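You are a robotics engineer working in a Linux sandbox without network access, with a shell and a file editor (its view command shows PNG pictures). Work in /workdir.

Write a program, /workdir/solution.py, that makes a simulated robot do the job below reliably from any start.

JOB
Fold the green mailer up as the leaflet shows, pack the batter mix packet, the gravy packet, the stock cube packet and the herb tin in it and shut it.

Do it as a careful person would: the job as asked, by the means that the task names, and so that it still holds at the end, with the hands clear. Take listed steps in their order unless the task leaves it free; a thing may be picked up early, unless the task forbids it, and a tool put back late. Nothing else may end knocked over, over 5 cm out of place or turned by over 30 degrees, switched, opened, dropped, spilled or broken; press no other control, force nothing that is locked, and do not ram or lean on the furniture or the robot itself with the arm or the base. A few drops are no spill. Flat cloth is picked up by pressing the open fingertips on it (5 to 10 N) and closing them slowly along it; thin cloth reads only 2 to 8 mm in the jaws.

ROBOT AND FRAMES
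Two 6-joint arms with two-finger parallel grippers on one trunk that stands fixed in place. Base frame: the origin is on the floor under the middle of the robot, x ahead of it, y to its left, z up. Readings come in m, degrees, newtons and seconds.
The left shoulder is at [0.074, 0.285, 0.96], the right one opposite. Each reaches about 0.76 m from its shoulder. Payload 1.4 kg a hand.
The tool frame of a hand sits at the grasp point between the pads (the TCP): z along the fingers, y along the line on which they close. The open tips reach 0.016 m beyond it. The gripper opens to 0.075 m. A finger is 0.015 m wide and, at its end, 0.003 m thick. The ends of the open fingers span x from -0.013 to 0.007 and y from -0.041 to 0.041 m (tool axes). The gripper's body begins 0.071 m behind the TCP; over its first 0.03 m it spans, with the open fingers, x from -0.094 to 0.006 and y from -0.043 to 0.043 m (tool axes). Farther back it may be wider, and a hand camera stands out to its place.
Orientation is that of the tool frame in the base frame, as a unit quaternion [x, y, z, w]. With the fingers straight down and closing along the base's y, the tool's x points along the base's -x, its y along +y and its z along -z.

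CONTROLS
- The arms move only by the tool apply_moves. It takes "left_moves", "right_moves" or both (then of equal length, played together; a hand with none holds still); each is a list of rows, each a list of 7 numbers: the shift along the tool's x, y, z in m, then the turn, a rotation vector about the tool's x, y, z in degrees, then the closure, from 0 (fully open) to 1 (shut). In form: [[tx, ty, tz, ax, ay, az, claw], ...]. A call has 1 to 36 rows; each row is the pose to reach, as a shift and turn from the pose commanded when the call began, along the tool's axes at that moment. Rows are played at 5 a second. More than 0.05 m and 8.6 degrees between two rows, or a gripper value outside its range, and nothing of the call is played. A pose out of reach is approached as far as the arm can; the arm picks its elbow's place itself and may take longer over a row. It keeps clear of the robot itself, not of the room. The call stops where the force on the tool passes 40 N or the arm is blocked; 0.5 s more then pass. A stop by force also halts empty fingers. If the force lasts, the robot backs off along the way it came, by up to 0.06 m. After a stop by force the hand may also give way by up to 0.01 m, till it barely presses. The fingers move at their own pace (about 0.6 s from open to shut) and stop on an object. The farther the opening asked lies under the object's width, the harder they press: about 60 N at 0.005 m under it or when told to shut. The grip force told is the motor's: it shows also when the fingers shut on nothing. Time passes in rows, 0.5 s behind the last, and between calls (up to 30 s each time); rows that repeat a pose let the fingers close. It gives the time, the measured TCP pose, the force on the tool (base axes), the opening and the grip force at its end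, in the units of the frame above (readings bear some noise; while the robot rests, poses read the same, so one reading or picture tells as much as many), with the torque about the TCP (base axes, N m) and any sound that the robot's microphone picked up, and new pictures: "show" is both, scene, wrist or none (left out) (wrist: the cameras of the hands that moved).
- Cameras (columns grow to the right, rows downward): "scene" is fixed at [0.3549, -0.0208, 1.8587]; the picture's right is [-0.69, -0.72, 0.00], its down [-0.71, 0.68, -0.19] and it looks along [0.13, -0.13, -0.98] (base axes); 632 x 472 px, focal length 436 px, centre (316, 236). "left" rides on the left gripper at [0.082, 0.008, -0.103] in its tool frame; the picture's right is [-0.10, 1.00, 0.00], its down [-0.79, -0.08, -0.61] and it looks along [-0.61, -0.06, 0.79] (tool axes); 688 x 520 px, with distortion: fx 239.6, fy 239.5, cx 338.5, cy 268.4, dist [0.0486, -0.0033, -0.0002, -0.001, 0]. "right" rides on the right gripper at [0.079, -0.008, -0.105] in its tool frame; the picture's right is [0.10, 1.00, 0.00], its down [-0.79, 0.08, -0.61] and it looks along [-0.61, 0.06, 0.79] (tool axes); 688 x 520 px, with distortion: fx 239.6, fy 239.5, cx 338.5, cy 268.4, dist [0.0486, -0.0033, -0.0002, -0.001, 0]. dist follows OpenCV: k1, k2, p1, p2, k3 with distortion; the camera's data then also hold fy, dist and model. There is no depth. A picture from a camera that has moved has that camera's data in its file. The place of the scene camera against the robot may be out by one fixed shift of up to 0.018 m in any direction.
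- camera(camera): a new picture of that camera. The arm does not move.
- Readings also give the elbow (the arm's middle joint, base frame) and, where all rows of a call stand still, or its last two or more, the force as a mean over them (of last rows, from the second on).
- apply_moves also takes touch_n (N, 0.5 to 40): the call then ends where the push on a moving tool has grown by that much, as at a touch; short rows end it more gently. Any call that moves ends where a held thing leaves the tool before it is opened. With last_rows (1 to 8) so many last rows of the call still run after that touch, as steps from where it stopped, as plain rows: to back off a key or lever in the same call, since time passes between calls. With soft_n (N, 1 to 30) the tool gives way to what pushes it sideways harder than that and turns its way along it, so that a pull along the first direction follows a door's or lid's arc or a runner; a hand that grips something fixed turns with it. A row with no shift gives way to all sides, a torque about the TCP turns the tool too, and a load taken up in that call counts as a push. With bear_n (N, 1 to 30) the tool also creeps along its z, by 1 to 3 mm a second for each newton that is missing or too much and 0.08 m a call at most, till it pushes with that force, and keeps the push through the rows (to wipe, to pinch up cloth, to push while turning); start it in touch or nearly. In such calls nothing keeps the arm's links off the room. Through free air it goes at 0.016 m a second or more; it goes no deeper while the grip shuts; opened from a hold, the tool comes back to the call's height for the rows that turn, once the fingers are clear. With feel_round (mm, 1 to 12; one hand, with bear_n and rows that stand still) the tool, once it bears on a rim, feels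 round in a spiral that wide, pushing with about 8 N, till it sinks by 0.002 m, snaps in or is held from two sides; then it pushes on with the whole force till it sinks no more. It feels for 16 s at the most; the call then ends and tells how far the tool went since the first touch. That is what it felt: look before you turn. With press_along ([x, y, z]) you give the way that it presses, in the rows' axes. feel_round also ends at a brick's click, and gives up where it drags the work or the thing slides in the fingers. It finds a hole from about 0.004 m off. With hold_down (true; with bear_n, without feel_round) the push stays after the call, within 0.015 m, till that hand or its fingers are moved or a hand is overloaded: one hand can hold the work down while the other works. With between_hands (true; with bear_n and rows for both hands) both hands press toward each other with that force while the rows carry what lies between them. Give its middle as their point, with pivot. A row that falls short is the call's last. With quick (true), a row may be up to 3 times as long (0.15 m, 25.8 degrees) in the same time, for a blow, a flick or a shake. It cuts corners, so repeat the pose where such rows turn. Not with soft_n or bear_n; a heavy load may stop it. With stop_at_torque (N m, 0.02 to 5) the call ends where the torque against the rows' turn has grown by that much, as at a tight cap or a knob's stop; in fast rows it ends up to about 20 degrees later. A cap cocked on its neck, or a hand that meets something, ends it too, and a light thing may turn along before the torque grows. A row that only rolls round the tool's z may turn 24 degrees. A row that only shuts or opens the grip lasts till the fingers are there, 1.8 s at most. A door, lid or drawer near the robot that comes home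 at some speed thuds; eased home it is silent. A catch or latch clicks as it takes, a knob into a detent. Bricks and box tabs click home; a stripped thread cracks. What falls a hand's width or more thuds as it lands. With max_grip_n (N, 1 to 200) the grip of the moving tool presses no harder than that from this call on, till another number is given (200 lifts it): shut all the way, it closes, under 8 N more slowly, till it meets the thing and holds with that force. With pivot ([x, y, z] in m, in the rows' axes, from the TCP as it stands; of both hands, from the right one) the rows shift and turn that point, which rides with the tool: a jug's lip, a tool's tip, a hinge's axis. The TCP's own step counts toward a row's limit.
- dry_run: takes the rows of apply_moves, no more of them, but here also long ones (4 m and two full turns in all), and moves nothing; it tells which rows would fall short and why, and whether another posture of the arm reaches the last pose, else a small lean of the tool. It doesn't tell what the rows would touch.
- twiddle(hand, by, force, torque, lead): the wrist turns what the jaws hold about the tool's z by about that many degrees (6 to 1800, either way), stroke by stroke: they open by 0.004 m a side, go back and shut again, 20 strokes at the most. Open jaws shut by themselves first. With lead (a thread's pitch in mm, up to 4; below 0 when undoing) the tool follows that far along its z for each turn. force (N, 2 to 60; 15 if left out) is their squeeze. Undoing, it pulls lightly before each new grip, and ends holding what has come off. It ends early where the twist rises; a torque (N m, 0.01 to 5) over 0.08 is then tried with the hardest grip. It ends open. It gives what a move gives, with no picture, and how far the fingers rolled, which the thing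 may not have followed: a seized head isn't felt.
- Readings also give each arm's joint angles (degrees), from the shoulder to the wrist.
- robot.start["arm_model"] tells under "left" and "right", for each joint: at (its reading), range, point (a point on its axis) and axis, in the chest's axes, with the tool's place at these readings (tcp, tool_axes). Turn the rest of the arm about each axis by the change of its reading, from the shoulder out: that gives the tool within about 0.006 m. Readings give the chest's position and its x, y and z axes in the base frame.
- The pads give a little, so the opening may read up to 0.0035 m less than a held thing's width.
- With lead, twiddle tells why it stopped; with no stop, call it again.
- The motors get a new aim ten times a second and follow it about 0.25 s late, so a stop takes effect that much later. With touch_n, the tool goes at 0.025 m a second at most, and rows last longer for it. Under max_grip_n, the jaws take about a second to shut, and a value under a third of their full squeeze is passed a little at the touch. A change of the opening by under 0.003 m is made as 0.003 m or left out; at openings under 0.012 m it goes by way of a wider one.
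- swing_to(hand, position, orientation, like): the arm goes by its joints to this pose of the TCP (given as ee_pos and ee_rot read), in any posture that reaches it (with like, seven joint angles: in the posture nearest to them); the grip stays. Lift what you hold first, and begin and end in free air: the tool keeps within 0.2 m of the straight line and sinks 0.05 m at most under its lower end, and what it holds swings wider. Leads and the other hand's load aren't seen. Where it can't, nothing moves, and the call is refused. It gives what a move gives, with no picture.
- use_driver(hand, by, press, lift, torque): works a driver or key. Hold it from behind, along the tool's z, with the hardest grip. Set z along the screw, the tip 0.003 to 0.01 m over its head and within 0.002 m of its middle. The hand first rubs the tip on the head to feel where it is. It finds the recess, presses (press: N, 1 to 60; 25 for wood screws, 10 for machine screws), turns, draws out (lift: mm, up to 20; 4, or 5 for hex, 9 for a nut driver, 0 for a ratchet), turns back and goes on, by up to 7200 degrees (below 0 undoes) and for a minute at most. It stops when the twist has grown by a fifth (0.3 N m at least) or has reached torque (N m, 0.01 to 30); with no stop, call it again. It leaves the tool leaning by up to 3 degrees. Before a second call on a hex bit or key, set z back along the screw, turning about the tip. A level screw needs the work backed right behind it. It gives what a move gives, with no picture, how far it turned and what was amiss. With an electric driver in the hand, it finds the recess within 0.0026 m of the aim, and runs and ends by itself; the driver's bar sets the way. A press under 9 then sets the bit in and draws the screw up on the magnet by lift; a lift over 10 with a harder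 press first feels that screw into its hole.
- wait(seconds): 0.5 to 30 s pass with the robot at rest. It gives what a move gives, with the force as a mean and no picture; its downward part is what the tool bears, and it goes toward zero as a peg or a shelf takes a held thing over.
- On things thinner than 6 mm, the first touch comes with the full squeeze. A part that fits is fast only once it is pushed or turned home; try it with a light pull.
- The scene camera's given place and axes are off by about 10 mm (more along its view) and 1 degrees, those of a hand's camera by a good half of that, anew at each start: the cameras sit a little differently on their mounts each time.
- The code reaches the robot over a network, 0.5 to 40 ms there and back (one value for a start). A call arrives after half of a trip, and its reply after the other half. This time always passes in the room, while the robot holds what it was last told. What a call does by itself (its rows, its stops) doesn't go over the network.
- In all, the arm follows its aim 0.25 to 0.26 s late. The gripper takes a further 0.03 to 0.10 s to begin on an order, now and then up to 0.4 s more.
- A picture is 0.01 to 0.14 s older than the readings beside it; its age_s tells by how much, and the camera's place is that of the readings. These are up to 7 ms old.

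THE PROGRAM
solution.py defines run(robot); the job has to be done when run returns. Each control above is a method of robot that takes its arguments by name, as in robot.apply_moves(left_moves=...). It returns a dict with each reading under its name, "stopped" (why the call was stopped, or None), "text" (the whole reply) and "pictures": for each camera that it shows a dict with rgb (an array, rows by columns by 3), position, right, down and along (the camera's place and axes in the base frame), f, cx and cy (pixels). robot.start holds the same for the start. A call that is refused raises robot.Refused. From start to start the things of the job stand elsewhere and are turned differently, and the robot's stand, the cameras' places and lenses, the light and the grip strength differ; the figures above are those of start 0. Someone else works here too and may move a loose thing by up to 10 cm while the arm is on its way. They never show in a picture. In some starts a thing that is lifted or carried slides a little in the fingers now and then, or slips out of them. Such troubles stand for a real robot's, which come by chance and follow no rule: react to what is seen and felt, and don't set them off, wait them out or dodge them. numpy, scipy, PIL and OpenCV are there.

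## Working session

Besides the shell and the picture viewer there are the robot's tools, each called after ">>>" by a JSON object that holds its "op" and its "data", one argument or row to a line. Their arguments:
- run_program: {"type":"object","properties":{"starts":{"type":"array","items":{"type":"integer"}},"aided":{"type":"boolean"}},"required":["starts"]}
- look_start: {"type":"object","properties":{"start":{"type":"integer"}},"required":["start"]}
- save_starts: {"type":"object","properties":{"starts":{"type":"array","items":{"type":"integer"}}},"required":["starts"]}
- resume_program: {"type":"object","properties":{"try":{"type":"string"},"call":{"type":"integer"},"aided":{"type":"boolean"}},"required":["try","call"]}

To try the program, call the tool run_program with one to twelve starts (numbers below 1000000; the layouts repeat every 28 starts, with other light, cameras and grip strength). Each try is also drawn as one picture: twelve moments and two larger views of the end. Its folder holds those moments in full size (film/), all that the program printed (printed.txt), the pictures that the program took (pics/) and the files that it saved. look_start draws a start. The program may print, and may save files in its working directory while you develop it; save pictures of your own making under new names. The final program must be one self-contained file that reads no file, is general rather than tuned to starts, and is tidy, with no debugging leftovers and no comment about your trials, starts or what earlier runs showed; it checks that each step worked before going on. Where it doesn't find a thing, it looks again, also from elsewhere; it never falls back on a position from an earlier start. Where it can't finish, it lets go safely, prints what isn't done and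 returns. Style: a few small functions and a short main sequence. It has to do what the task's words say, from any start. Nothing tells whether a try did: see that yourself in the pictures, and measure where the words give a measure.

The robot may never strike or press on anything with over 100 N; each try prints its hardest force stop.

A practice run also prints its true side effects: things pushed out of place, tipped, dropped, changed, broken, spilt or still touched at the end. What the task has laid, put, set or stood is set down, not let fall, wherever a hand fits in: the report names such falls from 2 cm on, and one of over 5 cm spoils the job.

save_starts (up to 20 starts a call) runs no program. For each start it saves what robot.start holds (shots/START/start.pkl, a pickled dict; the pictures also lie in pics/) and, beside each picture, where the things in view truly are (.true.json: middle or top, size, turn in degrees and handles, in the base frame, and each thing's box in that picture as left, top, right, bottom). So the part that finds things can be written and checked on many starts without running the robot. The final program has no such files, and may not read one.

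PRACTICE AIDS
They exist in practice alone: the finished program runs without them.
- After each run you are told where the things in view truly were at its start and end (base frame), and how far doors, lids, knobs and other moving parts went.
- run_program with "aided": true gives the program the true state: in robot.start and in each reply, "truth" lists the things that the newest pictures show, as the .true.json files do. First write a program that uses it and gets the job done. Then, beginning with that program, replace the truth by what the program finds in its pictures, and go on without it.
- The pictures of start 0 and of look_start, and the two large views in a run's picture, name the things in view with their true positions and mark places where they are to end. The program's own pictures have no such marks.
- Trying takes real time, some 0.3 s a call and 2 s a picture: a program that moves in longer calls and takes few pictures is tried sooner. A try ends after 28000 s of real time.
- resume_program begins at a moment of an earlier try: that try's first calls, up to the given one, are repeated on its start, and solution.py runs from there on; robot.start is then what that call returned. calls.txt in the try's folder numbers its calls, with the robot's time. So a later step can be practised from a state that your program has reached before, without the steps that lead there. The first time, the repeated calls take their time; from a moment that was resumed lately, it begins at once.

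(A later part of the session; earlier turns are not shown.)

```bash
cd /workdir; cat src/e_fold.py; cat src/g_main.py
```

```text
# ---------------------------------------------------------------- finding and placing the mailer

SQUARE_ON = -90.0
BEST_SPOT = vec(385, 180, TABLE)
SURVEY = (
    {'left': ((340, 370, 130), (-90, -90, 15)), 'right': ((350, -60, 130), (90, 90, 15))},
    {'left': ((330, 300, 150), (0, 0, 20)), 'right': ((330, -10, 140), (20, 60, 30))},
    {'left': ((390, 280, 120), (80, -90, 40)), 'right': ((390, 20, 120), (-40, 80, 42))},
)


def until(rig, done, action, *arguments):
    """Do something, with more effort each time, till new pictures show that it is done.

    A hand that the action leaves pressing goes on holding the mailer.
    """
    for effort in range(4):
        if done():
            return
        try:
            action(rig, *arguments, effort)
        except Stopped as stop:
            print(f'Stopped in {action.__name__}: {stop}')
            let_go(rig)
        look_it_over(rig)
    if not done():
        raise Unfinished(action.__name__.replace('_', ' ') + " didn't work")


def look_it_over(rig):
    for arm in rig.arms.values():
        if not arm.is_pressing():
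            arm.stand_back()
    rig.look()


def let_go(rig):
    for arm in rig.arms.values():
        if arm.is_pressing() or arm.crowding([arm.aim()]) > 200:
            arm.withdraw(gap=min(arm.opening() + 27, FULL_GAP) if arm.opening() > 1 else None)


def survey(rig):
    """Find the mailer, and look at it from several sides to learn the arms' errors."""
    rig.tracker.assume('place', [*BEST_SPOT[:2], SQUARE_ON], vec(20, 20, 5))
    rig.tracker.locate(View('scene', rig.reply['pictures']['scene'], rig.reply), 180)
    views = []
    for poses in SURVEY:
        for hand, (place, leaning) in poses.items():
            rig.arms[hand].travel(rig.local(Aim(vec(*place), lean(*leaning), 0)))
        views += rig.look()
    rig.spot = free_spot(rig.tracker, views)


def free_spot(tracker, views):
    """A place for the flat mailer in good reach of both arms and clear of what isn't bare table."""
    grid = np.array([(x, y, TABLE) for x in range(310, 740, 8) for y in range(-110, 420, 8)])
    votes = np.zeros(len(grid))
    for view in views:
        lens = tracker.lens(view)[0]
        seen = view.shows(lens, tracker.balls(view), grid) & (tracker.shape().distance(grid) > 10)
        columns, rows = np.int32(view.pixels(lens, grid[seen])).T
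        warmth = np.log(view.rgb[rows, columns] + 10.0) @ vec(1, 0, -1)
        if seen.any():
            votes[seen] += np.where(warmth < np.percentile(warmth, 65) - 0.22, 1, -1)
    taken = grid[votes > 0]
    spots = [BEST_SPOT + vec(x, y, 0) for x in range(-18, 1, 6) for y in range(0, 81, 8)]
    return min(spots, key=lambda spot: np.sum(Shape({}, spot, SQUARE_ON).distance(taken) < 28)
               + np.linalg.norm(spot - BEST_SPOT) / 6)


def on_spot(rig):
    origin, yaw = rig.tracker.frame()
    return np.linalg.norm(origin - rig.spot) < 16 and cos(yaw - SQUARE_ON) > cos(5)


def toward_spot(rig, share):
    """The shift and turn that take the mailer a share of the way to its spot."""
    yaw = rig.tracker.frame()[1]
    return share * rig.from_base(rig.spot), rz(share * atan(sin(SQUARE_ON - yaw), cos(SQUARE_ON - yaw)))


def reaching(arm, place):
    """Shut fingers at a place: upright near the shoulder, and leaning out farther from it."""
    away = arm.rig.axes().T @ (arm.rig.to_base(place) - vec(60, -300 * arm.side, 0))
    bearing = atan(away[1], away[0])
    return Aim(place, lean(bearing, bearing, np.interp(np.hypot(*away[:2]), [420, 620], [0, 42])), 0)


def touch_down(rig, aims):
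    """Lower the fingertips onto the table. Gives the heights at which the arms feel it."""
    rig.move({arm: [shifted(aim, 14 * UP)] for arm, aim in aims.items()})
    rig.move({arm: [aim, Aim(force=-1.5 * UP)] for arm, aim in aims.items()}, step=5, track=2, most=1)
    return {arm: arm.felt_place()[2] for arm in aims}


def slide_blank(rig, effort):
    """Catch the flat blank between two fingertips in opposite notches, and slide it to its spot."""
    def at(arm, diagonal, clear, height, share=0):
        shift, rot = toward_spot(rig, share)
        return reaching(arm, shift + arm.side * rot @ vec(166 + clear, diagonal * (64 + clear), 0) + height * UP)

    arms, whole_way = rig.arms.values(), np.linspace(0, 1, 7)
    diagonal = min((-1, 1), key=lambda d: sum(arm.crowding([at(arm, d, 15, 40, share) for share in whole_way], False)
                                              for arm in arms))
    for arm in arms:
        arm.travel(at(arm, diagonal, 20, 80))
    rig.look()
    table = touch_down(rig, {arm: at(arm, diagonal, 20, 0) for arm in arms})
    rig.move({arm: [at(arm, diagonal, -effort, table[arm])._replace(force=-0.7 * UP)] for arm in arms}, step=5, hold=0)
    rig.move({arm: [at(arm, diagonal, -effort, table[arm], share) for share in whole_way] for arm in arms},
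             step=8, track=3, most=2)
    rig.move({arm: [at(arm, diagonal, 12, 4, 1)._replace(force=NO_FORCE)] for arm in arms}, step=8)
    rig.move({arm: [at(arm, diagonal, 15, 60, 1)] for arm in arms}, hold=0)
    rig.tracker.assume('place', [*rig.spot[:2], SQUARE_ON], vec(10, 10, 3))


def carry_to_spot(rig, effort):
    arm = rig.left
    grip_front(arm, 40, 3)
    held = arm.aim()
    path = [Aim(shift + rot @ held.place + 2 * UP, rot @ held.rot, force=NO_FORCE)
            for shift, rot in (toward_spot(rig, share) for share in (0, 0.5, 1))]
    arm.move(*path, step=10, turn_step=3, track=2, most=7 + effort, hold=3)
    rig.tracker.assume('place', [*rig.spot[:2], SQUARE_ON], vec(10, 10, 3))
    arm.withdraw(gap=30)


# ---------------------------------------------------------------- holding the mailer

def press_on(arm, aim, force):
    """Set the fingertips down on the card and keep pressing."""
    arm.lead_with()
    arm.approach(shifted(aim, 40 * (UP - aim.rot[:, 2])))
    arm.move(Aim(aim.place + 10 * UP), step=15, track=3)
    arm.move(aim, Aim(force=-3 * UP), step=4, track=2, most=1.5)
    arm.move(Aim(force=-force * UP), force_step=4, hold=2, keep=True)


def grip_front(arm, x, force):
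    """Take the front wall by its top, hold it upright and press it down."""
    def at(angle):
        outward = 90 + 90 * arm.side
        return Aim(arm.rig.shape({'front': angle}).point('front', arm.side * x, -106.5),
                   rx(90 - angle) @ lean(outward, outward, 31))

    arm.lead_with()
    arm.approach(shifted(at(arm.rig.angle('front')), 75 * UP)._replace(gap=38))
    arm.move(at(arm.rig.angle('front')), step=15, track=3)
    arm.grip(0, 50)
    arm.move(at(89)._replace(force=-force * UP), force_step=3)


def hold_floor(rig, place, rot):
    if not rig.right.is_pressing():
        press_on(rig.right, Aim(vec(*place, CARD), rot, 0), 19)


def lift_edge(arm, crease, edge, push, top):
    """Press on a flat panel's edge and draw it up by friction, while the other hand holds against that.

    The finger leaves the table slowly, so that it has slid against the edge before it rises.
    """
    def lifting(angle):
        return Aim(edge + reach * (sin(angle) * UP - (1 - cos(angle)) * out),
                   force=push * (np.interp(angle, [0, 22, 66], [0.1, 0.27, -0.27]) * UP
                                 - np.interp(angle, [45, 66], [1, 0.7]) * out))

    def with_counter(aims):
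        return {arm: aims, arm.other: [Aim(force=holding - 0.6 * (aim.force @ out) * out) for aim in aims]}

    rig, panel, holding = arm.rig, PANELS[crease], arm.other.aim().force
    out, rot = heading(panel.outward), lean((panel.outward + 90) % 180, panel.outward + 180, 8)
    reach = (edge - vec(*panel.hinge, 0)) @ out
    arm.lead_with(np.sign(rot[:, 1] @ out) * FULL_GAP / 2)
    arm.approach(Aim(edge + 9 * out + 70 * UP, rot, FULL_GAP))
    edge = edge + touch_down(rig, {arm: Aim(edge + 9 * out)})[arm] * UP - 3 * out
    rig.expect(crease, top / 2 - 3)
    rig.move(with_counter([Aim(edge, force=-3 * out - 1.5 * UP)]), step=4, hold=0)
    rig.move(with_counter([lifting(0), lifting(8)]), step=0.7, force_step=1, hold=0)
    rig.move(with_counter([*map(lifting, np.linspace(14, top, 7))]), step=5, force_step=3, hold=5)
    rig.move(with_counter([Aim(lifting(top).place + 15 * out - 20 * UP, force=NO_FORCE),
                           Aim(edge + 18 * out + 35 * UP, force=NO_FORCE)]), step=10, force_step=5, hold=0)
    arm.move(Aim(edge + 10 * out + 80 * UP), hold=0)


# ---------------------------------------------------------------- the front and back walls

def hold_floor_for_front(rig):
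    hold_floor(rig, (40, 30), lean(100, 170, 40))


def lift_front_edge(rig, effort):
    hold_floor_for_front(rig)
    lift_edge(rig.left, 'front', vec(-30, -131, 0), 12 + 1.5 * effort, 55)


def raise_front(rig, effort):
    """Get a finger under the lifted edge and push the wall far past upright, as it springs back."""
    def at(angle, clear=0.0):
        rot = lean(0, 45, np.interp(angle, [45, 135], [6, 25]))
        if angle > 85:
            return Aim(vec(-30, -66.5 - 54 * cos(angle - 2), 1.5 + 54 * sin(angle - 2)), rot, FULL_GAP, NO_FORCE)
        edge = vec(-30, -67.5 - clear - 65 * cos(angle), 1.5 + 65 * sin(angle))
        return Aim(edge + 12 * rot[:, 2], rot, FULL_GAP, NO_FORCE)

    def pushing(angle):
        way = angle + np.interp(angle, [15, 70], [45, 0])
        return at(angle)._replace(force=np.interp(angle, [30, 60, 100, 150], [8, 4, 3, 6]) * vec(0, sin(way), cos(way)))

    until(rig, lambda: rig.angle('front') > 16, lift_front_edge)
    arm = rig.left
    hold_floor_for_front(rig)
    arm.lead_with(-FULL_GAP / 2)
    arm.approach(shifted(at(rig.angle('front'), 10), 55 * UP))
    start = min(rig.angle('front'), 85)
    arm.move(at(start, 10), step=12, track=3)
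    arm.move(at(start)._replace(force=vec(0, 6, 0)), step=5)
    rig.expect('front', 89)
    for hand in SIDE:
        rig.expect(hand + ' front ear', -28)
    arm.move(*map(pushing, np.linspace(start + 5, 151 + 2 * effort, 16)), step=10, track=2, most=5, hold=3)
    rig.wait(3)
    arm.move(*map(at, (130, 100, 85, 70)), Aim(at(70, 5).place + 50 * UP), step=15, force_step=4, hold=0)
    rig.right.withdraw()


def pinch_up_wing(rig, effort):
    """Stand one finger behind the flat left wing's crease, and prise its edge up with the other."""
    def tipped(angle):
        return turn([0, angle, 0]) @ lean(90, 90, 20)

    arm, press, squeeze = rig.left, 16 + 3 * effort, 11 + 2 * effort
    arm.lead_with(FULL_GAP / 2)
    arm.approach(Aim(vec(-161, 208, 60), tipped(-2), FULL_GAP))
    touch_down(rig, {arm: Aim(vec(-161, 208, 0))})
    arm.lead_with(-20)
    arm.move(Aim(force=-press * UP), force_step=4)
    arm.grip(0, squeeze)
    arm.lead_with(-arm.opening() / 2)
    arm.move(Aim(force=vec(0.35 * squeeze, 0, -press)), Aim(rot=tipped(48)), turn_step=2.5)
    rig.expect('left wing', 20)
    arm.grip(FULL_GAP, rows=3)
    start = arm.aim().place
    arm.move(Aim(force=NO_FORCE), Aim(start + vec(-10, 0, 30), tipped(22)), Aim(start + 70 * UP, tipped(0)),
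             force_step=5, hold=0)


def hold_floor_for_back(rig):
    hold_floor(rig, (85, -25), lean(200, 178, 28))


def lift_lid(rig, effort):
    """Slip a finger under the lifted wing and swing the lid up once, so that it stays off the table."""
    def at(angle):
        bearing = np.interp(angle, [10, 50], [40, 15])
        return Aim(vec(-105, 66.5 + 145 * cos(angle), 3 + 145 * sin(angle)), lean(90 + bearing, bearing, 64))

    until(rig, lambda: rig.angle('left wing') > 14, pinch_up_wing)
    arm, rot = rig.left, at(0).rot
    hold_floor_for_back(rig)
    arm.lead_with(-np.sign(rot[2, 1]) * FULL_GAP / 2)
    arm.approach(Aim(vec(-165, 170, 70), rot, FULL_GAP))
    arm.move(Aim(vec(-165, 170, 22)))
    arm.move(Aim(vec(-160, 175, 4)), step=5, track=2, most=2)
    arm.move(Aim(vec(-108, 212, 4)), step=8, track=3, most=2)
    rig.expect('back', 25)
    arm.move(*map(at, range(6, 67 + 6 * effort, 6)), step=16, track=3)
    rig.wait(3)
    arm.move(at(50), at(35), at(20), Aim(at(20).place + vec(-80, -20, 0)), hold=0)


def raise_back(rig, effort):
    """Reach under the lid and push it over toward the front wall."""
    def at(angle, x=-78):
        bearing = np.interp(angle, [20, 60, 120], [25, 10, 0])
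        return Aim(vec(x, 66.5 + 120 * cos(angle), 3 + 120 * sin(angle)),
                   lean(90 + bearing, bearing, np.interp(angle, [90, 150], [58, 45])), 0)

    def push(start, top, end):
        arm.move(*map(at, np.arange(top, start, -8)[::-1]), step=18, track=3)
        rig.wait(3)
        arm.move(*map(at, np.arange(end, top, 10)[::-1]))

    until(rig, lambda: rig.angle('back') > 16, lift_lid)
    arm, start = rig.left, max(rig.angle('back') - 18, 6)
    hold_floor_for_back(rig)
    arm.approach(shifted(at(start, -180), 35 * UP))
    arm.move(at(start, -175), at(start), step=18, track=3)
    rig.expect('back', 60)
    push(start, 103, 45)
    rig.right.withdraw()
    hold_floor(rig, (160, -25), lean(100, 180, 34))
    push(45, 139, 65)
    arm.move(Aim(at(65).place + vec(-110, 0, 20), lean(115, 25, 50)), hold=0)
    rig.expect('back', 68)
    rig.right.withdraw()


# ---------------------------------------------------------------- ears and wings

FLAPS = {   # where a finger pushes each flap, and how the tool leans at first and at last
    'left front ear': ((-149, -90.5), lean(170, 0, 10), lean(170, 0, 10)),
    'right front ear': ((149, -90.5), lean(180, 180, 30), lean(180, 180, 30)),
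    'left back ear': ((-149, 88), lean(110, 15, 42), lean(160, 90, 40)),
    'right back ear': ((149, 88), lean(90, 180, 42), lean(48, 115, 39)),
    'left wing': ((-141.5, 201), lean(110, 15, 38), lean(140, 80, 42)),
    'right wing': ((141.5, 201), lean(90, 180, 42), lean(55, 115, 42)),
}


def fold_flap(arm, name, effort):
    """Push a flap round its crease, far enough to spring back to a right angle."""
    rig, (spot, first_lean, last_lean) = arm.rig, FLAPS[name]

    def at(angle, clear=5):
        giving = {'lid': np.interp(angle, [0, 25, 90, 155], [0, 6, 0, -18])} if 'wing' in name else {}
        shape = rig.shape({name: angle, **giving})
        place, crease = shape.point(name, *spot, -clear), shape.hinges[CREASES.index(name)][1]
        return Aim(place + crease * max(24 - place[2], 0) / crease[2],
                   blend(first_lean, last_lean, np.clip((angle - 25) / 115, 0, 1)), 0)

    start, top = rig.angle(name) - 18, (158 if 'wing' in name else 151) + 3 * effort
    arm.approach(shifted(at(start, 20), -70 * first_lean[:, 2]))
    arm.move(at(start, 20), step=20, hold=0)
    rig.expect(name, 90)
    arm.move(*map(at, np.linspace(start + 10, top, 12)), step=13, turn_step=8, track=2, hold=2)
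    rig.wait(3)
    arm.move(*map(at, range(135, 69, -16)), step=20, turn_step=8, hold=0)
    arm.move(shifted(arm.aim(), 25 * UP - 55 * arm.aim().rot[:, 2]), hold=0)


def fold_flaps(rig, arm, names, effort):
    grip_front(arm.other, 80 if arm.side > 0 else 74, 9)
    for name in names:
        if rig.angle(name) < 78:
            fold_flap(arm, name, effort)
    arm.other.withdraw(gap=30)


def fold_on_both_sides(rig, *flaps):
    for arm in (rig.right, rig.left):
        names = [f'{arm.hand} {flap}' for flap in flaps]
        until(rig, lambda: on_spot(rig), carry_to_spot)
        until(rig, lambda: min(map(rig.angle, names)) >= 78, fold_flaps, arm, names)


# ---------------------------------------------------------------- the side walls

def hold_back_upright(rig, effort):
    """Pull the back wall up by its left ear, and press that ear down on the floor."""
    def at(angle):
        return Aim(rig.shape({'back': angle}).point('left back ear', -147, 93.5), lean(90, 90, 38))

    arm = rig.left
    let_go(rig)
    arm.approach(shifted(at(rig.angle('back')), vec(0, -28, 68))._replace(gap=34))
    start = min(rig.angle('back'), 75)
    arm.move(at(start), step=15, track=3)
    arm.grip(0, 8)
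    arm.move(*(at(angle)._replace(force=vec(0, -1, -7)) for angle in np.linspace(start, 95 + 3 * effort, 3)),
             step=5, force_step=4, track=2, hold=2)
    arm.move(Aim(arm.felt_place()), hold=2, grip=50)
    arm.move(Aim(force=-15 * UP), force_step=4, hold=2)
    rig.expect('back', 89)


def hold_for_side(arm):
    if not arm.other.is_pressing():
        grip_front(arm.other, 45, 14)


def lift_side_edge(rig, arm, effort):
    hold_for_side(arm)
    lift_edge(arm, arm.hand + ' top', arm.mirrored(243, -10, 0), 9 + 1.5 * effort, 62)
    rig.expect(arm.hand + ' outer', 3)


def beside_wall(arm, tilt, outer_angle):
    """Jaws across the side wall, the hand leaning forward to keep clear of the lid."""
    return rx(np.interp(outer_angle, [30, 75], [0, 28])) @ lean(90, 90 + 90 * arm.side, tilt)


def crease_outer_wall(rig, arm, effort):
    """Reach under the side and raise it part of the way."""
    def at(angle, reach, force):
        shape = Shape({outer: angle})
        return Aim(shape.point(outer, arm.side * (108 + reach), -25, -4), force=force * shape.inward(outer))

    outer = arm.hand + ' outer'
    until(rig, lambda: rig.shape().point(arm.hand + ' inner', arm.side * 243, 0)[2] > 18, lift_side_edge, arm)
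    hold_for_side(arm)
    arm.approach(Aim(arm.mirrored(270, -25, 60), beside_wall(arm, 42, 0), 0))
    arm.move(Aim(arm.mirrored(252, -25, 10)), step=12, track=3)
    rig.expect(outer, 20)
    arm.move(at(3.5, 125, 0), at(5, 92, 0), at(12, 84, 2), at(22, 68, 4), at(32, 58, 5), at(42 + 5 * effort, 56, 4),
             step=10, track=2, hold=4)
    arm.move(at(25, 65, 0), at(10, 100, 0), Aim(arm.mirrored(255, -25, 35)), Aim(arm.mirrored(265, -25, 110)),
             step=20, force_step=4, hold=0)


def roll_side(rig, arm):
    """Push the side up by its inner wall, and bend that over the ears between the open jaws."""
    def at(outer_angle, top_angle, inner_angle, tilt, gap, force):
        shape = Shape({arm.hand + ' outer': outer_angle, arm.hand + ' top': top_angle, inner: inner_angle})
        rot = beside_wall(arm, tilt, outer_angle)
        place = shape.point(inner, arm.side * 222, -12, -2) - arm.side * gap / 2 * rot[:, 1]
        return Aim(place, rot, gap, force * shape.inward(inner))

    inner = arm.hand + ' inner'
    arm.approach(Aim(arm.mirrored(270, -12, 90), beside_wall(arm, 42, 0), 0))
    arm.move(Aim(arm.mirrored(250, -12, 50)), grip=15, hold=0)
    arm.move(*(at(*row) for row in (
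        (12, 28, 3, 42, 0, 0), (30, 38, 8, 40, 0, 2), (45, 42, 9, 33, 0, 2.5), (60, 45, 9, 27, 15, 2.5),
        (75, 48, 9, 24, 35, 3), (90, 52, 10, 24, 55, 4), (90, 70, 10, 20, 64, 4), (90, 86, 10, 18, 66, 4),
        (90, 100, 10, 15, 66, 4), (90, 100, 25, 12, 63, 3), (90, 96, 42, 8, 58, 3), (90, 90, 60, 5, 46, 3),
        (90, 86, 78, 1, 32, 3))), step=10, turn_step=8, track=2, hold=0)


def seat_side(rig, arm):
    """Squeeze the doubled wall, stroke it down between the jaws, and press on its top, till both tabs have clicked."""
    for squeeze in (25, 35, 45, 55):
        arm.move(Aim(arm.mirrored(104, -12, 32), lean(90, 90, 28), 0, NO_FORCE), step=4, hold=6, grip=squeeze)
        if arm.opening() < 12:
            break
    for part, angle in ((' outer', 90), (' top', 81), (' inner', 98)):
        rig.tracker.assume(arm.hand + part, angle, 3)
    arm.grip(18, rows=3)
    arm.move(Aim(arm.mirrored(105, -10, 38)), step=10, track=2)
    arm.grip(0, 8)
    arm.move(Aim(arm.mirrored(105, -10, 22)), step=2, hold=2)
    arm.withdraw(gap=38)
    if rig.clicks[arm.hand] < 2:
        press_on(arm, Aim(arm.mirrored(102, -5, 70), lean(180, 90 + 90 * arm.side, 20), 38), 16)
        arm.withdraw()


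def flatten_left_wing(rig, effort):
    """Bend the wing that lifted the lid back out of the side wall's way."""
    arm, rot = rig.left, lean(160, 75, 40)
    hold_for_side(arm)
    arm.approach(Aim(vec(-150, 0, 165), rot, 0))
    rig.expect('left wing', 0)
    arm.move(Aim(vec(-138, 30, 148)), Aim(vec(-138, 100 + 5 * effort, 148)), step=12, track=3)
    rig.wait(2)
    arm.move(Aim(vec(-140, 40, 150)), Aim(vec(-170, 0, 165)), hold=0)


def fold_side(rig, arm, effort):
    if arm is rig.left:
        until(rig, lambda: rig.angle('left wing') < 7, flatten_left_wing)
    until(rig, lambda: rig.angle(arm.hand + ' outer') > 11, crease_outer_wall, arm)
    if arm is rig.right:
        until(rig, lambda: rig.left.is_pressing() and rig.angle('back') > 85, hold_back_upright)
    hold_for_side(arm)
    rig.listening_to = arm.hand
    roll_side(rig, arm)
    if arm.felt_place()[2] < 45:
        seat_side(rig, arm)
    else:
        arm.withdraw(shift=arm.mirrored(50, 0, 75))
    if not rig.clicks[arm.hand]:
        rig.tracker.assume(arm.hand + ' top', 40, 10)
        rig.tracker.assume(arm.hand + ' inner', 20, 10)
    rig.expect(arm.hand + ' outer', 90 if rig.clicks[arm.hand] else 50)


def side_is_home(rig, hand):
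    return rig.angle(hand + ' outer') > 82 and rig.clicks[hand] >= 2


def fold_side_walls(rig):
    for arm in (rig.right, rig.left):
        until(rig, lambda: on_spot(rig), carry_to_spot)
        until(rig, lambda: side_is_home(rig, arm.hand), fold_side, arm)
        let_go(rig)
        look_it_over(rig)


# ---------------------------------------------------------------- the tuck flap and the lid

OVER_LID = lean(180, 0, 15)


def hold_right_wall(rig):
    press_on(rig.right, Aim(vec(105, 25, 68), lean(90, 175, 35), 0), 18)


def crease_tuck(rig, effort):
    """Take the tuck flap by its faces and twist it forward."""
    def at(angle, gap=0, press=4):
        lid = np.interp(angle, [40, 80], [0, -6])
        shape = Shape({'back': 90, 'lid': lid, 'tuck': angle - lid})
        return Aim(shape.point('tuck', 10, 274.7), rx(angle) @ OVER_LID, gap, -press * UP)

    arm = rig.left
    hold_right_wall(rig)
    astride = at(8, 52, 0)
    arm.approach(shifted(astride, vec(-140, 0, 45)))
    arm.move(Aim(astride.place + vec(-70, 0, 15)), astride, step=16, track=3)
    arm.grip(0, 40)
    rig.expect('tuck', 46)
    arm.move(*map(at, np.linspace(18, 80 + 3 * effort, 6)), step=12, turn_step=6, track=3, hold=3)
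    rig.wait(2)
    arm.move(at(55, 0, 0), turn_step=8, force_step=4)
    arm.withdraw(30, -65 * arm.aim().rot[:, 2])
    rig.right.withdraw()


def swing_lid_shut(rig, effort):
    """Fold the tuck flap under with one finger, carry the lid down with both in the jaws, and press it home."""
    def folding(angle, force=0.0, clear=3):
        shape = Shape({'back': 90, 'lid': np.interp(angle, [50, 85, 140], [upright, 3, 0]), 'tuck': angle})
        place = shape.point('tuck', 25, np.interp(angle, [50, 90], [292, 298.7]), -clear) + rx(5) @ vec(0, 32, 0)
        return Aim(place, rx(5) @ OVER_LID, 64, force * (shape.inward('tuck') - UP / 3))

    def carrying(angle, tilt, gap, force, inward=0):
        shape = Shape({'back': 90.5, 'lid': angle})
        return Aim(shape.point('lid', 25, 224.7, -2) - rx(tilt) @ vec(0, gap / 2, 0), rx(tilt) @ OVER_LID, gap,
                   force * shape.inward('lid') - inward * rx(angle) @ UP)

    until(rig, lambda: rig.angle('tuck') > 35, crease_tuck)
    arm, start, upright = rig.left, rig.angle('tuck'), rig.angle('back') + rig.angle('lid') - 90
    hold_right_wall(rig)
    arm.approach(shifted(folding(start, 0, 22), 15 * UP))
    arm.move(folding(start, 0, 22), folding(start), step=10, track=3)
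    rig.expect('lid', 90)
    rig.expect('tuck', 90)
    arm.move(*(folding(angle, np.interp(angle, [55, 90], [0, 5])) for angle in np.linspace(start + 20, 140, 6)),
             step=8, track=2)
    arm.move(carrying(2, 4, 38, 2, 5), step=4, track=3, hold=0, grip=40)
    arm.move(*(carrying(angle, max(4, angle - 28), 38, 4, 3) for angle in np.linspace(10, 62, 7)), step=12, track=2)
    arm.move(carrying(74, 40, 38, 4, 2), step=6, track=2)
    arm.move(carrying(75, 20, 50, 4), carrying(75, 0, 72, 4), step=4, track=2)
    arm.move(carrying(81, 0, 75, 4), carrying(87, 0, 75, 5), carrying(90, 0, 75, 12), step=5, track=2, force_step=3, hold=2)
    arm.withdraw()
    rig.right.withdraw()


def shut_lid(rig):
    until(rig, lambda: rig.angle('back') + rig.angle('lid') > 170, swing_lid_shut)


# ---------------------------------------------------------------- the job

STEPS = (
    ('find the mailer', survey),
    ('lay it within reach', lambda rig: until(rig, lambda: on_spot(rig), slide_blank)),
    ('fold the front wall', lambda rig: until(rig, lambda: rig.angle('front') > 84, raise_front)),
    ('fold the back wall', lambda rig: until(rig, lambda: rig.angle('back') > 50, raise_back)),
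    ('fold the ears in', lambda rig: fold_on_both_sides(rig, 'front ear', 'back ear')),
    ('fold the side walls', fold_side_walls),
    ("fold the lid's wings", lambda rig: fold_on_both_sides(rig, 'wing')),
    ('fold the tuck flap and shut the lid', shut_lid),
)


def run(robot):
    rig = Rig(robot)
    for number, (_, step) in enumerate(STEPS):
        try:
            step(rig)
        except (Unfinished, Stopped, robot.Refused) as trouble:
            print(f'Gave up ({trouble}). Not done:', '; '.join(name for name, _ in STEPS[number:]))
            let_go(rig)
            return
    print('The mailer is folded, packed and shut.')
```

```bash
cd /workdir; cat src/c_track.py; cat dev/mk.sh; cat dev/sum.sh; ls dev; cat dev/ed.py
```

```text
# ---------------------------------------------------------------- pictures

Lens = namedtuple('Lens', 'eye axes')
Edges = namedtuple('Edges', 'panel points across open')


def greenness(rgb):
    """Above 0.06 on the mailer's faces; below it on wood, on grey things and on the card's cut edges."""
    red, green, blue = cv2.split(cv2.GaussianBlur(rgb.astype(np.float32), (0, 0), 0.7))
    return (green - np.maximum(red, 0.88 * blue)) / (green + red + 20)


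def twists(points, axes):
    """The motions (shift of the base frame's origin, turn) made by a degree about each axis."""
    return np.radians(np.c_[np.cross(points, axes), axes])


def pose_twists(place, axes):
    return np.r_[np.c_[axes.T, np.zeros((3, 3))], twists(np.tile(place, (3, 1)), axes.T)]


def read_pose(reply, hand):
    return vec(*reply[hand + '_ee_pos']) * 1000, Rotation.from_quat(reply[hand + '_ee_rot']).as_matrix()


def read_joints(reply, hand):
    return joints_for(hand, *read_pose(reply, hand))


class View:
    """A picture with the readings that go with it."""

    def __init__(self, camera, picture, reply):
        self.camera, self.rgb = camera, picture['rgb']
        self.green = greenness(self.rgb)
        self.focal = vec(picture['f'], picture.get('fy', picture['f']))
        self.centre = vec(picture['cx'], picture['cy'])
        self.distortion = vec(*picture.get('dist', np.zeros(5)))
        axes = Rotation.from_matrix(vec(picture['right'], picture['down'], picture['along']).T).as_matrix()
        self.given = Lens(vec(*picture['position']) * 1000, axes)
        self.joints = {hand: read_joints(reply, hand) for hand in SIDE}
        self.gaps = {hand: reply[hand + '_finger_gap'] * 1000 for hand in SIDE}

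    def pixels(self, lens, points):
        local = (points - lens.eye) @ lens.axes
        flat = local[..., :2] / np.maximum(local[..., 2:], 1)
        k1, k2, p1, p2, _ = self.distortion
        square = np.minimum(np.sum(flat ** 2, axis=-1, keepdims=True), 6)
        bent = flat * (1 + k1 * square + k2 * square ** 2 + 2 * np.clip(flat, -3, 3) @ [[p2], [p1]]) + square * [p2, p1]
        return bent * self.focal + self.centre

    def on_level(self, lens, pixels, height):
        """The points at a height over the table that these pixels show."""
        flat = cv2.undistortPoints(((pixels - self.centre) / self.focal).reshape(-1, 1, 2), np.eye(3), self.distortion)
        rays = np.c_[flat[:, 0], np.ones(len(flat))] @ lens.axes.T
        return lens.eye + rays * (TABLE + height - lens.eye[2]) / np.minimum(rays[:, 2:], -1e-3)

    def shows(self, lens, balls, points):
        """Which of the points lie in the picture, and not behind an arm."""
        pixels, sight = self.pixels(lens, points), unit(points - lens.eye)
        middles, radii = balls
        along = np.clip(sight @ (middles - lens.eye).T, 0, np.linalg.norm(points - lens.eye, axis=1)[:, None])
        clear = np.linalg.norm(lens.eye + along[..., None] * sight[:, None] - middles, axis=2) > radii
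        inside = (pixels > 4) & (pixels < vec(*self.green.shape[::-1]) - 4)
        return inside.all(axis=1) & clear.all(axis=1) & (sight @ lens.axes[:, 2] > 0.3)

    def green_at(self, pixels):
        return map_coordinates(self.green, [pixels[..., 1], pixels[..., 0]], order=1, mode='nearest')

    def edges(self, lens, shape, balls, chosen=slice(None)):
        """The points of the rim at which green should end in this picture.

        `across` is a step of about a pixel off the card; `open` marks those with no card behind.
        """
        panel, flat, outward, cut = (part[chosen] for part in RIM)
        rots = shape.rots[panel]
        points = np.einsum('nij,nj->ni', rots, flat) + shape.shifts[panel]
        outward, normal = np.einsum('nij,nj->ni', rots, outward), rots[:, :, 2]
        normal = normal * np.sign(np.sum(normal * (lens.eye - points), axis=1, keepdims=True))
        points = points + normal * CARD / 2
        reach = np.linalg.norm(points - lens.eye, axis=1)
        sight = (points - lens.eye) / reach[:, None]
        across = unit(np.cross(sight, np.cross(normal, outward)))
        across *= np.sign(np.sum(across * outward, axis=1, keepdims=True))
        pixel = reach / self.focal[0]
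        cut_width = -CARD * np.sum(across * normal, axis=1) / pixel
        across *= pixel[:, None]
        is_open = np.isinf(shape.first_hit(lens.eye, points + across * (3 + 4 / pixel[:, None])))
        seen = self.shows(lens, balls, points) & (is_open | (cut & (cut_width > 1.2)))
        seen &= (1 - shape.first_hit(lens.eye, points)) * reach < 1
        seen &= np.isfinite(shape.first_hit(lens.eye, points - across * (2 + 1 / pixel[:, None])))
        points = points + ~cut[:, None] * outward * CARD / 2
        return Edges(panel[seen], points[seen], across[seen], is_open[seen])

    def edge_strength(self, lens, edges, radius):
        """Steps across each edge, and how plainly green ends at each of them."""
        start = self.pixels(lens, edges.points)
        step = self.pixels(lens, edges.points + edges.across) - start
        steps = np.arange(-radius - 6, radius + 6.01, 0.5)
        line = start[:, None] + steps[:, None] * step[:, None]
        aside = step[:, None, ::-1] * [1.5, -1.5]
        green = sum(self.green_at(line + k * aside) for k in (-1, 0, 1)) / 3
        at = np.arange(12, len(steps) - 12)
        plain = (green[:, at - 5] > 0.06) & (np.minimum(green[:, at + 2], green[:, at + 4]) < 0.07)
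        plain &= ~edges.open[:, None] | (green[:, at + 11] < 0.06)
        return steps[at], np.where(plain, np.maximum(green[:, at - 2] - green[:, at + 2], 0), 0)


# ---------------------------------------------------------------- fitting the model to pictures

ARM_DOUBTS = {
    'offset': vec(1.2, 3, 3, 3.5, 1.5, 1.5),            # of each joint's reading
    'sag': vec(1e-3, 0.12, 0.12, 0.5, 0.5, 0.5),        # degrees for each N m of the arm's weight
    'local': vec(0.15, 0.2, 0.2, 0.3, 0.3, 0.3),        # what holds only near the posture last seen
    'mount': vec(2.5, 2.5, 2.5, 0.5, 0.5, 0.5),         # of the hand's camera, in the tool's axes
}
LOCAL_RANGE = 60.0
GOOD_FIT = 0.55


class Tracker:
    """A Kalman filter over the mailer's place and creases and the errors of the cameras and arms."""

    def __init__(self):
        doubts = {'place': vec(30, 30, 10), 'scene': vec(14, 14, 20, 1, 1, 1)}
        doubts.update({name: vec(0.3) for name in CREASES})
        doubts.update({f'{hand} {name}': doubt for hand in SIDE for name, doubt in ARM_DOUBTS.items()})
        ends = np.cumsum([len(doubt) for doubt in doubts.values()])
        self.part = {name: slice(end - len(doubt), end) for (name, doubt), end in zip(doubts.items(), ends)}
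        self.state = np.zeros(ends[-1])
        self.cover = np.diag(np.concatenate(list(doubts.values())) ** 2)
        self.seen_at = {hand: np.zeros(6) for hand in SIDE}

    def __getitem__(self, name):
        return self.state[self.part[name]]

    def assume(self, name, value, doubt):
        part = self.part[name]
        self.state[part] = value
        self.cover[part, :] = self.cover[:, part] = 0
        self.loosen(name, doubt)

    def loosen(self, name, doubt):
        part = self.part[name]
        self.cover[part, part] += np.diag(np.atleast_1d(doubt) ** 2)

    def doubt(self, name):
        return np.sqrt(np.diag(self.cover)[self.part[name]])

    def angles(self):
        return {name: self[name][0] for name in CREASES}

    def frame(self):
        x, y, yaw = self['place']
        return vec(x, y, TABLE), yaw

    def shape(self, changes=()):
        return Shape({**self.angles(), **dict(changes)}, *self.frame())

    def nearness(self, hand, joints):
        return np.exp(-np.linalg.norm(joints - self.seen_at[hand]) / LOCAL_RANGE)

    def joint_errors(self, hand, joints):
        return (self[hand + ' offset'] + self[hand + ' sag'] * weight_torques(hand, joints)
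                + self[hand + ' local'] * self.nearness(hand, joints))

    def lens(self, view):
        """The camera's true pose, and how it moves with each number of the state."""
        motions = np.zeros((len(self.state), 6))
        hand = view.camera
        if hand == 'scene':
            error = self['scene']
            lens = Lens(view.given.eye + view.given.axes @ error[:3], view.given.axes @ turn(error[3:]))
            motions[self.part['scene']] = pose_twists(*lens)
            return lens, motions
        joints, error = view.joints[hand], self[hand + ' mount']
        read, true = posture(hand, joints), posture(hand, joints + self.joint_errors(hand, joints))
        lens = Lens(true.tcp + true.rot @ (read.rot.T @ (view.given.eye - read.tcp) + error[:3]),
                    true.rot @ turn(error[3:]) @ read.rot.T @ view.given.axes)
        by_joint = twists(true.points, true.axes)
        motions[self.part[hand + ' offset']] = motions[self.part[hand + ' local']] = by_joint
        motions[self.part[hand + ' sag']] = by_joint * weight_torques(hand, joints)[:, None]
        motions[self.part[hand + ' mount']] = pose_twists(lens.eye, true.rot)
        return lens, motions

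    def balls(self, view):
        """What the arms hide from this camera."""
        middles, radii = [], []
        for hand, joints in view.joints.items():
            balls = arm_balls(hand, joints + self.joint_errors(hand, joints), view.gaps[hand])
            keep = slice(-3 if hand == view.camera else None)
            middles.append(balls[0][keep])
            radii.append(balls[1][keep] + (1 if hand == view.camera else 6))
        return np.concatenate(middles), np.concatenate(radii)

    def take_in(self, view):
        """Forget as much of an arm's local error as it has moved since its last picture."""
        hand = view.camera
        if hand in SIDE:
            kept = 0.9 * self.nearness(hand, view.joints[hand])
            part = self.part[hand + ' local']
            self.state[part] *= kept
            self.cover[part, :] *= kept
            self.cover[:, part] *= kept
            self.loosen(hand + ' local', ARM_DOUBTS['local'] * np.sqrt(1 - kept ** 2))
            self.seen_at[hand] = view.joints[hand]

    def measure(self, view, shape, widest):
        """For each edge that was found: how far off it is, how that changes with the state, and its noise."""
        lens, camera_motions = self.lens(view)
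        edges = view.edges(lens, shape, self.balls(view))
        pixel = np.linalg.norm(edges.across, axis=1)
        pull = edges.across / pixel[:, None] ** 2
        wrench = np.c_[pull, np.cross(edges.points, pull)]
        slopes = -wrench @ camera_motions.T
        slopes[:, self.part['place']] = wrench @ pose_twists(self.frame()[0], np.eye(3))[[0, 1, 5]].T
        creases = slice(self.part[CREASES[0]].start, self.part[CREASES[-1]].stop)
        slopes[:, creases] = wrench @ twists(*map(np.array, zip(*shape.hinges))).T * MOVED_BY[edges.panel]
        noise = np.hypot(0.4, 0.7 / pixel)
        radius = np.minimum(3 * np.sqrt(np.sum(slopes @ self.cover * slopes, axis=1)), widest) + 2.5 * noise
        steps, strength = view.edge_strength(lens, edges, int(radius.max(initial=1)) + 2)
        nearby = np.clip(1 - (steps / radius[:, None]) ** 2, 0, 1)
        best = np.argmax((np.minimum(strength, 0.06) + 0.1 * strength) * nearby, axis=1)
        peak = strength ** 2 * (abs(steps - steps[best, None]) <= 2)
        found = (strength * (nearby > 0)).max(axis=1, initial=0) > 0.035
        off = peak @ steps / (peak.sum(axis=1) + 1e-12)
        return off[found], slopes[found], noise[found], len(found)

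    def refine(self, views):
        """Fit the state to the views. Gives how many edges then agree, and how many should."""
        prior, information = self.state.copy(), np.linalg.inv(self.cover)
        for widest in (45, 45, 32, 22, 14, 9, 5, 3, 1.5, 1):
            shape = self.shape()
            *parts, expected = zip(*(self.measure(view, shape, widest) for view in views))
            off, slopes, noise = map(np.concatenate, parts)
            change = np.zeros(len(prior))
            for spread in (widest, widest / 3, widest / 6):
                rest = off - slopes @ change
                scale = np.hypot(noise, spread / 2)
                weights = 1 / (8 * scale ** 2 * (1 + (rest / (1.5 * scale)) ** 2))
                total = information + slopes.T * weights @ slopes
                change = np.linalg.solve(total, slopes.T * weights @ off + information @ (prior - self.state))
            self.state = self.state + change
        self.cover = np.linalg.inv(total)
        return int(np.sum(abs(off - slopes @ change) < 2 * noise + 0.5)), sum(expected)

    def agreement(self, views, crease, angles):
        """How well the pictures bear out each angle of a crease, by edges that no other panel explains."""
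        chosen = MOVED_BY[RIM.panel, CREASES.index(crease)]
        shapes = [self.shape({crease: angle}) for angle in angles]
        scores = np.zeros(len(angles))
        for view in views:
            lens, balls = self.lens(view)[0], self.balls(view)
            others = np.concatenate([view.edges(lens, shape, balls, ~chosen).points for shape in shapes[::len(shapes) // 3]])
            for k, shape in enumerate(shapes):
                edges = view.edges(lens, shape, balls, chosen)
                steps, strength = view.edge_strength(lens, edges, 7)
                slack = 1.2 + 2.5 / np.linalg.norm(edges.across, axis=1, keepdims=True)
                hits = np.minimum(strength / 0.05, 1) * np.clip(1.5 - abs(steps) / slack, 0, 1)
                its_own = np.all(cdist(view.pixels(lens, edges.points), view.pixels(lens, others)) > 1.5 * slack, axis=1)
                scores[k] += np.sum(hits.max(axis=1, initial=0)[its_own] - 0.4)
        return scores

    def search(self, view, yaws):
        """Look for the mailer's outline all over the scene camera's picture."""
        lens, _ = self.lens(view)
        evidence = np.float32((view.green > 0.07) * 1.0 - (view.green < -0.04))
        evidence = cv2.copyMakeBorder(evidence, *[80] * 4, cv2.BORDER_CONSTANT)
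        origin, best = self.frame()[0], []
        for yaw in yaws:
            outlines = [view.pixels(lens, outline) for outline in Shape(self.angles(), origin, yaw).outlines()]
            low, high = np.concatenate(outlines).min(axis=0), np.concatenate(outlines).max(axis=0)
            stamp = np.zeros(np.int32(high - low + 2)[::-1], np.float32)
            for outline in outlines:
                cv2.fillPoly(stamp, [np.int32(outline - low + 0.5)], 1)
            _, score, _, corner = cv2.minMaxLoc(cv2.matchTemplate(evidence, stamp, cv2.TM_CCORR))
            best.append((score, yaw, *(view.pixels(lens, origin) - low + corner - 80)))
        _, yaw, *pixel = max(best)
        self.assume('place', [*view.on_level(lens, vec(*pixel), 0)[0, :2], yaw], vec(20, 20, 5))

    def settle(self, views, unsure):
        """Refine, and do so again where another angle of an unsure crease suits the pictures better."""
        state, cover = self.state.copy(), self.cover.copy()
        agreeing, expected = self.refine(views)
        for crease in unsure:
            angles = [self[crease][0], *range(-50, 120, 4)]
            scores = self.agreement(views, crease, angles)
            best = angles[np.argmax(scores)]
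            if abs(best - angles[0]) > 5 and scores.max() > scores[0] + 3:
                state[self.part[crease]] = best
                self.state, self.cover = state.copy(), cover.copy()
                agreeing, expected = self.refine(views)
        return (agreeing + 10) / (expected + 10)

    def update(self, views, unsure, touched):
        """Take in new pictures. Tells whether the model fits them."""
        self.loosen('place', vec(12, 12, 5) if touched else vec(0.5, 0.5, 0.2))
        for crease in CREASES:
            self.loosen(crease, 8 if crease in unsure else 3 if touched and abs(self[crease][0]) > 5 else 0.5)
        for view in views:
            self.take_in(view)
        before = self.state.copy(), self.cover.copy()
        fits = [(self.settle(views, unsure), self.state, self.cover)]
        if fits[0][0] < GOOD_FIT:
            self.state, self.cover = before
            if views[0].camera != 'scene':
                return False
            self.locate(views[0], 48)
            fits.append((self.settle(views, unsure), self.state, self.cover))
        share, self.state, self.cover = max(fits, key=lambda fit: fit[0])
        return share > GOOD_FIT / 2

    def locate(self, view, turned_by):
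        for spread, step in ((turned_by, 8), (8, 2)):
            self.search(view, self['place'][2] + np.arange(-spread, spread + 1, step))
# usage: bash dev/mk.sh ["python lines"]  -> development solution.py
cd /workdir; cat src/[a-z]_*.py > dev/core.py; cat dev/core.py dev/wrap.py > solution.py; echo "$1" >> solution.py
# usage: sum.sh RUN [regex]  -> compact view of the logs
for d in /workdir/runs/$1_start*; do echo "--- $d"; grep -E "^==|^EXC|   !#|LOOK s|$2^PACK" $d/log.txt | sed -E 's/ real=[0-9]+//; s/out of reach, approached as f/OOR/' | cut -c1-170; done
__pycache__
best.pkl
boxm.py
build.sh
cam.py
capfit.py
caps.pkl
col.py
core.py
dry.pkl
ed.py
errfit.py
fit0.py
jl.py
kin.py
layouts.pkl
lib.py
mk.sh
mock.py
mock2.py
mont.py
ops.py
plan.py
poses.pkl
refine.py
relook.py
sh2.sh
sh3.sh
show.sh
sum.sh
vis.py
wrap.py
"""tiny edit helper: from ed import *; R('e_fold','old','new')"""
import glob
def path(k): return glob.glob(f'/workdir/src/{k}*.py')[0] if '/' not in k else k
def R(k,*pairs):
    p=path(k); s=open(p).read()
    for a,b in zip(pairs[::2],pairs[1::2]):
        if s.count(a)!=1: print('!! count',s.count(a),repr(a[:70]))
        s=s.replace(a,b)
    open(p,'w').write(s)
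def D(k,start,end,new):
    "replace from start up to (not including) end"
    p=path(k); s=open(p).read(); a=s.index(start); b=s.index(end,a+1) if end else len(s); open(p,'w').write(s[:a]+new+s[b:])
```

```bash
cd /workdir; grep -n "def lift_side_edge" -A32 src_091/e_fold.py; ls runs/094_start9 runs/094_start9/pics runs/094_start9/film
```

```text
326:def lift_side_edge(rig, arm, effort):
327-    """Press on the flat side's edge and draw it up by friction, till its end stays off the table."""
328-    def lifting(inward, up, push, lift):
329-        return Aim(edge + arm.mirrored(-inward, 0, up), lean(90, 90 + 90 * arm.side, 10 + inward / 4),
330-                   force=arm.mirrored(-push, 0, lift))
331-
332-    def countering(push):
333-        return Aim(force=holding + arm.mirrored(0.6 * push, 0, 0))
334-
335-    holding, press = arm.other.aim().force, 7.5 + effort
336-    beside = Aim(arm.mirrored(258, -10, 0), lean(90, 90 + 90 * arm.side, 10), 0)
337-    arm.approach(shifted(beside, 70 * UP))
338-    arm.move(Aim(beside.place + 14 * UP))
339-    arm.move(beside, Aim(force=-2 * UP), step=5, track=2, most=1)
340-    edge = arm.mirrored(246, -10, arm.felt_place()[2])
341-    rig.move({arm: [lifting(0, 0, 2, -2), lifting(0, 0, press, -1.5)], arm.other: [Aim(), countering(press)]}, step=4)
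342-    edge[0] = arm.felt_place()[0]
343-    path = [(1, 8, press, 0.7), (2, 16, press, 1.5), (4, 26, press, 2), (8, 37, press, 1), (14, 47, press, 0),
344-            (22, 55, 7, -1), (31, 61, 6, -1.5), (42, 65, 5, -2)]
345-    rig.expect(arm.hand + ' top', 30)
346-    rig.expect(arm.hand + ' outer', 2)
347-    rig.move({arm: [lifting(*row) for row in path], arm.other: [countering(row[2]) for row in path]},
348-             step=5, force_step=3, hold=5)
349-    rig.move({arm: [Aim(arm.aim().place + arm.mirrored(15, 0, -20), force=NO_FORCE), Aim(arm.mirrored(270, -10, 35))],
350-              arm.other: [countering(0)]}, step=10, force_step=5)
351-
352-
353-def roll_side(rig, arm):
354-    """Raise the outer wall from below, and bend the inner wall over the ears between the open jaws."""
355-    outer, top, inner = (f'{arm.hand} {part}' for part in ('outer', 'top', 'inner'))
356-
357-    def leaning(tilt, forward=28):
358-        return rx(forward) @ lean(90, 90 + 90 * arm.side, tilt)
runs/094_start9:
calls.txt
film
film.png
log.txt
pics
printed.txt
solution.py
st
v

runs/094_start9/film:
00_0s.png
01_28s.png
02_52s.png
03_76s.png
04_101s.png
05_133s.png
06_172s.png
07_217s.png
08_272s.png
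09_338s.png
10_419s.png
11_469s.png

runs/094_start9/pics:
305_right.json
305_right.png
307_left.json
307_left.png
314_right.json
314_right.png
326_scene.json
326_scene.png
327_right.json
327_right.png
329_right.json
329_right.png
344_scene.json
344_scene.png
345_right.json
345_right.png
347_right.json
347_right.png
362_scene.json
362_scene.png
363_right.json
363_right.png
```

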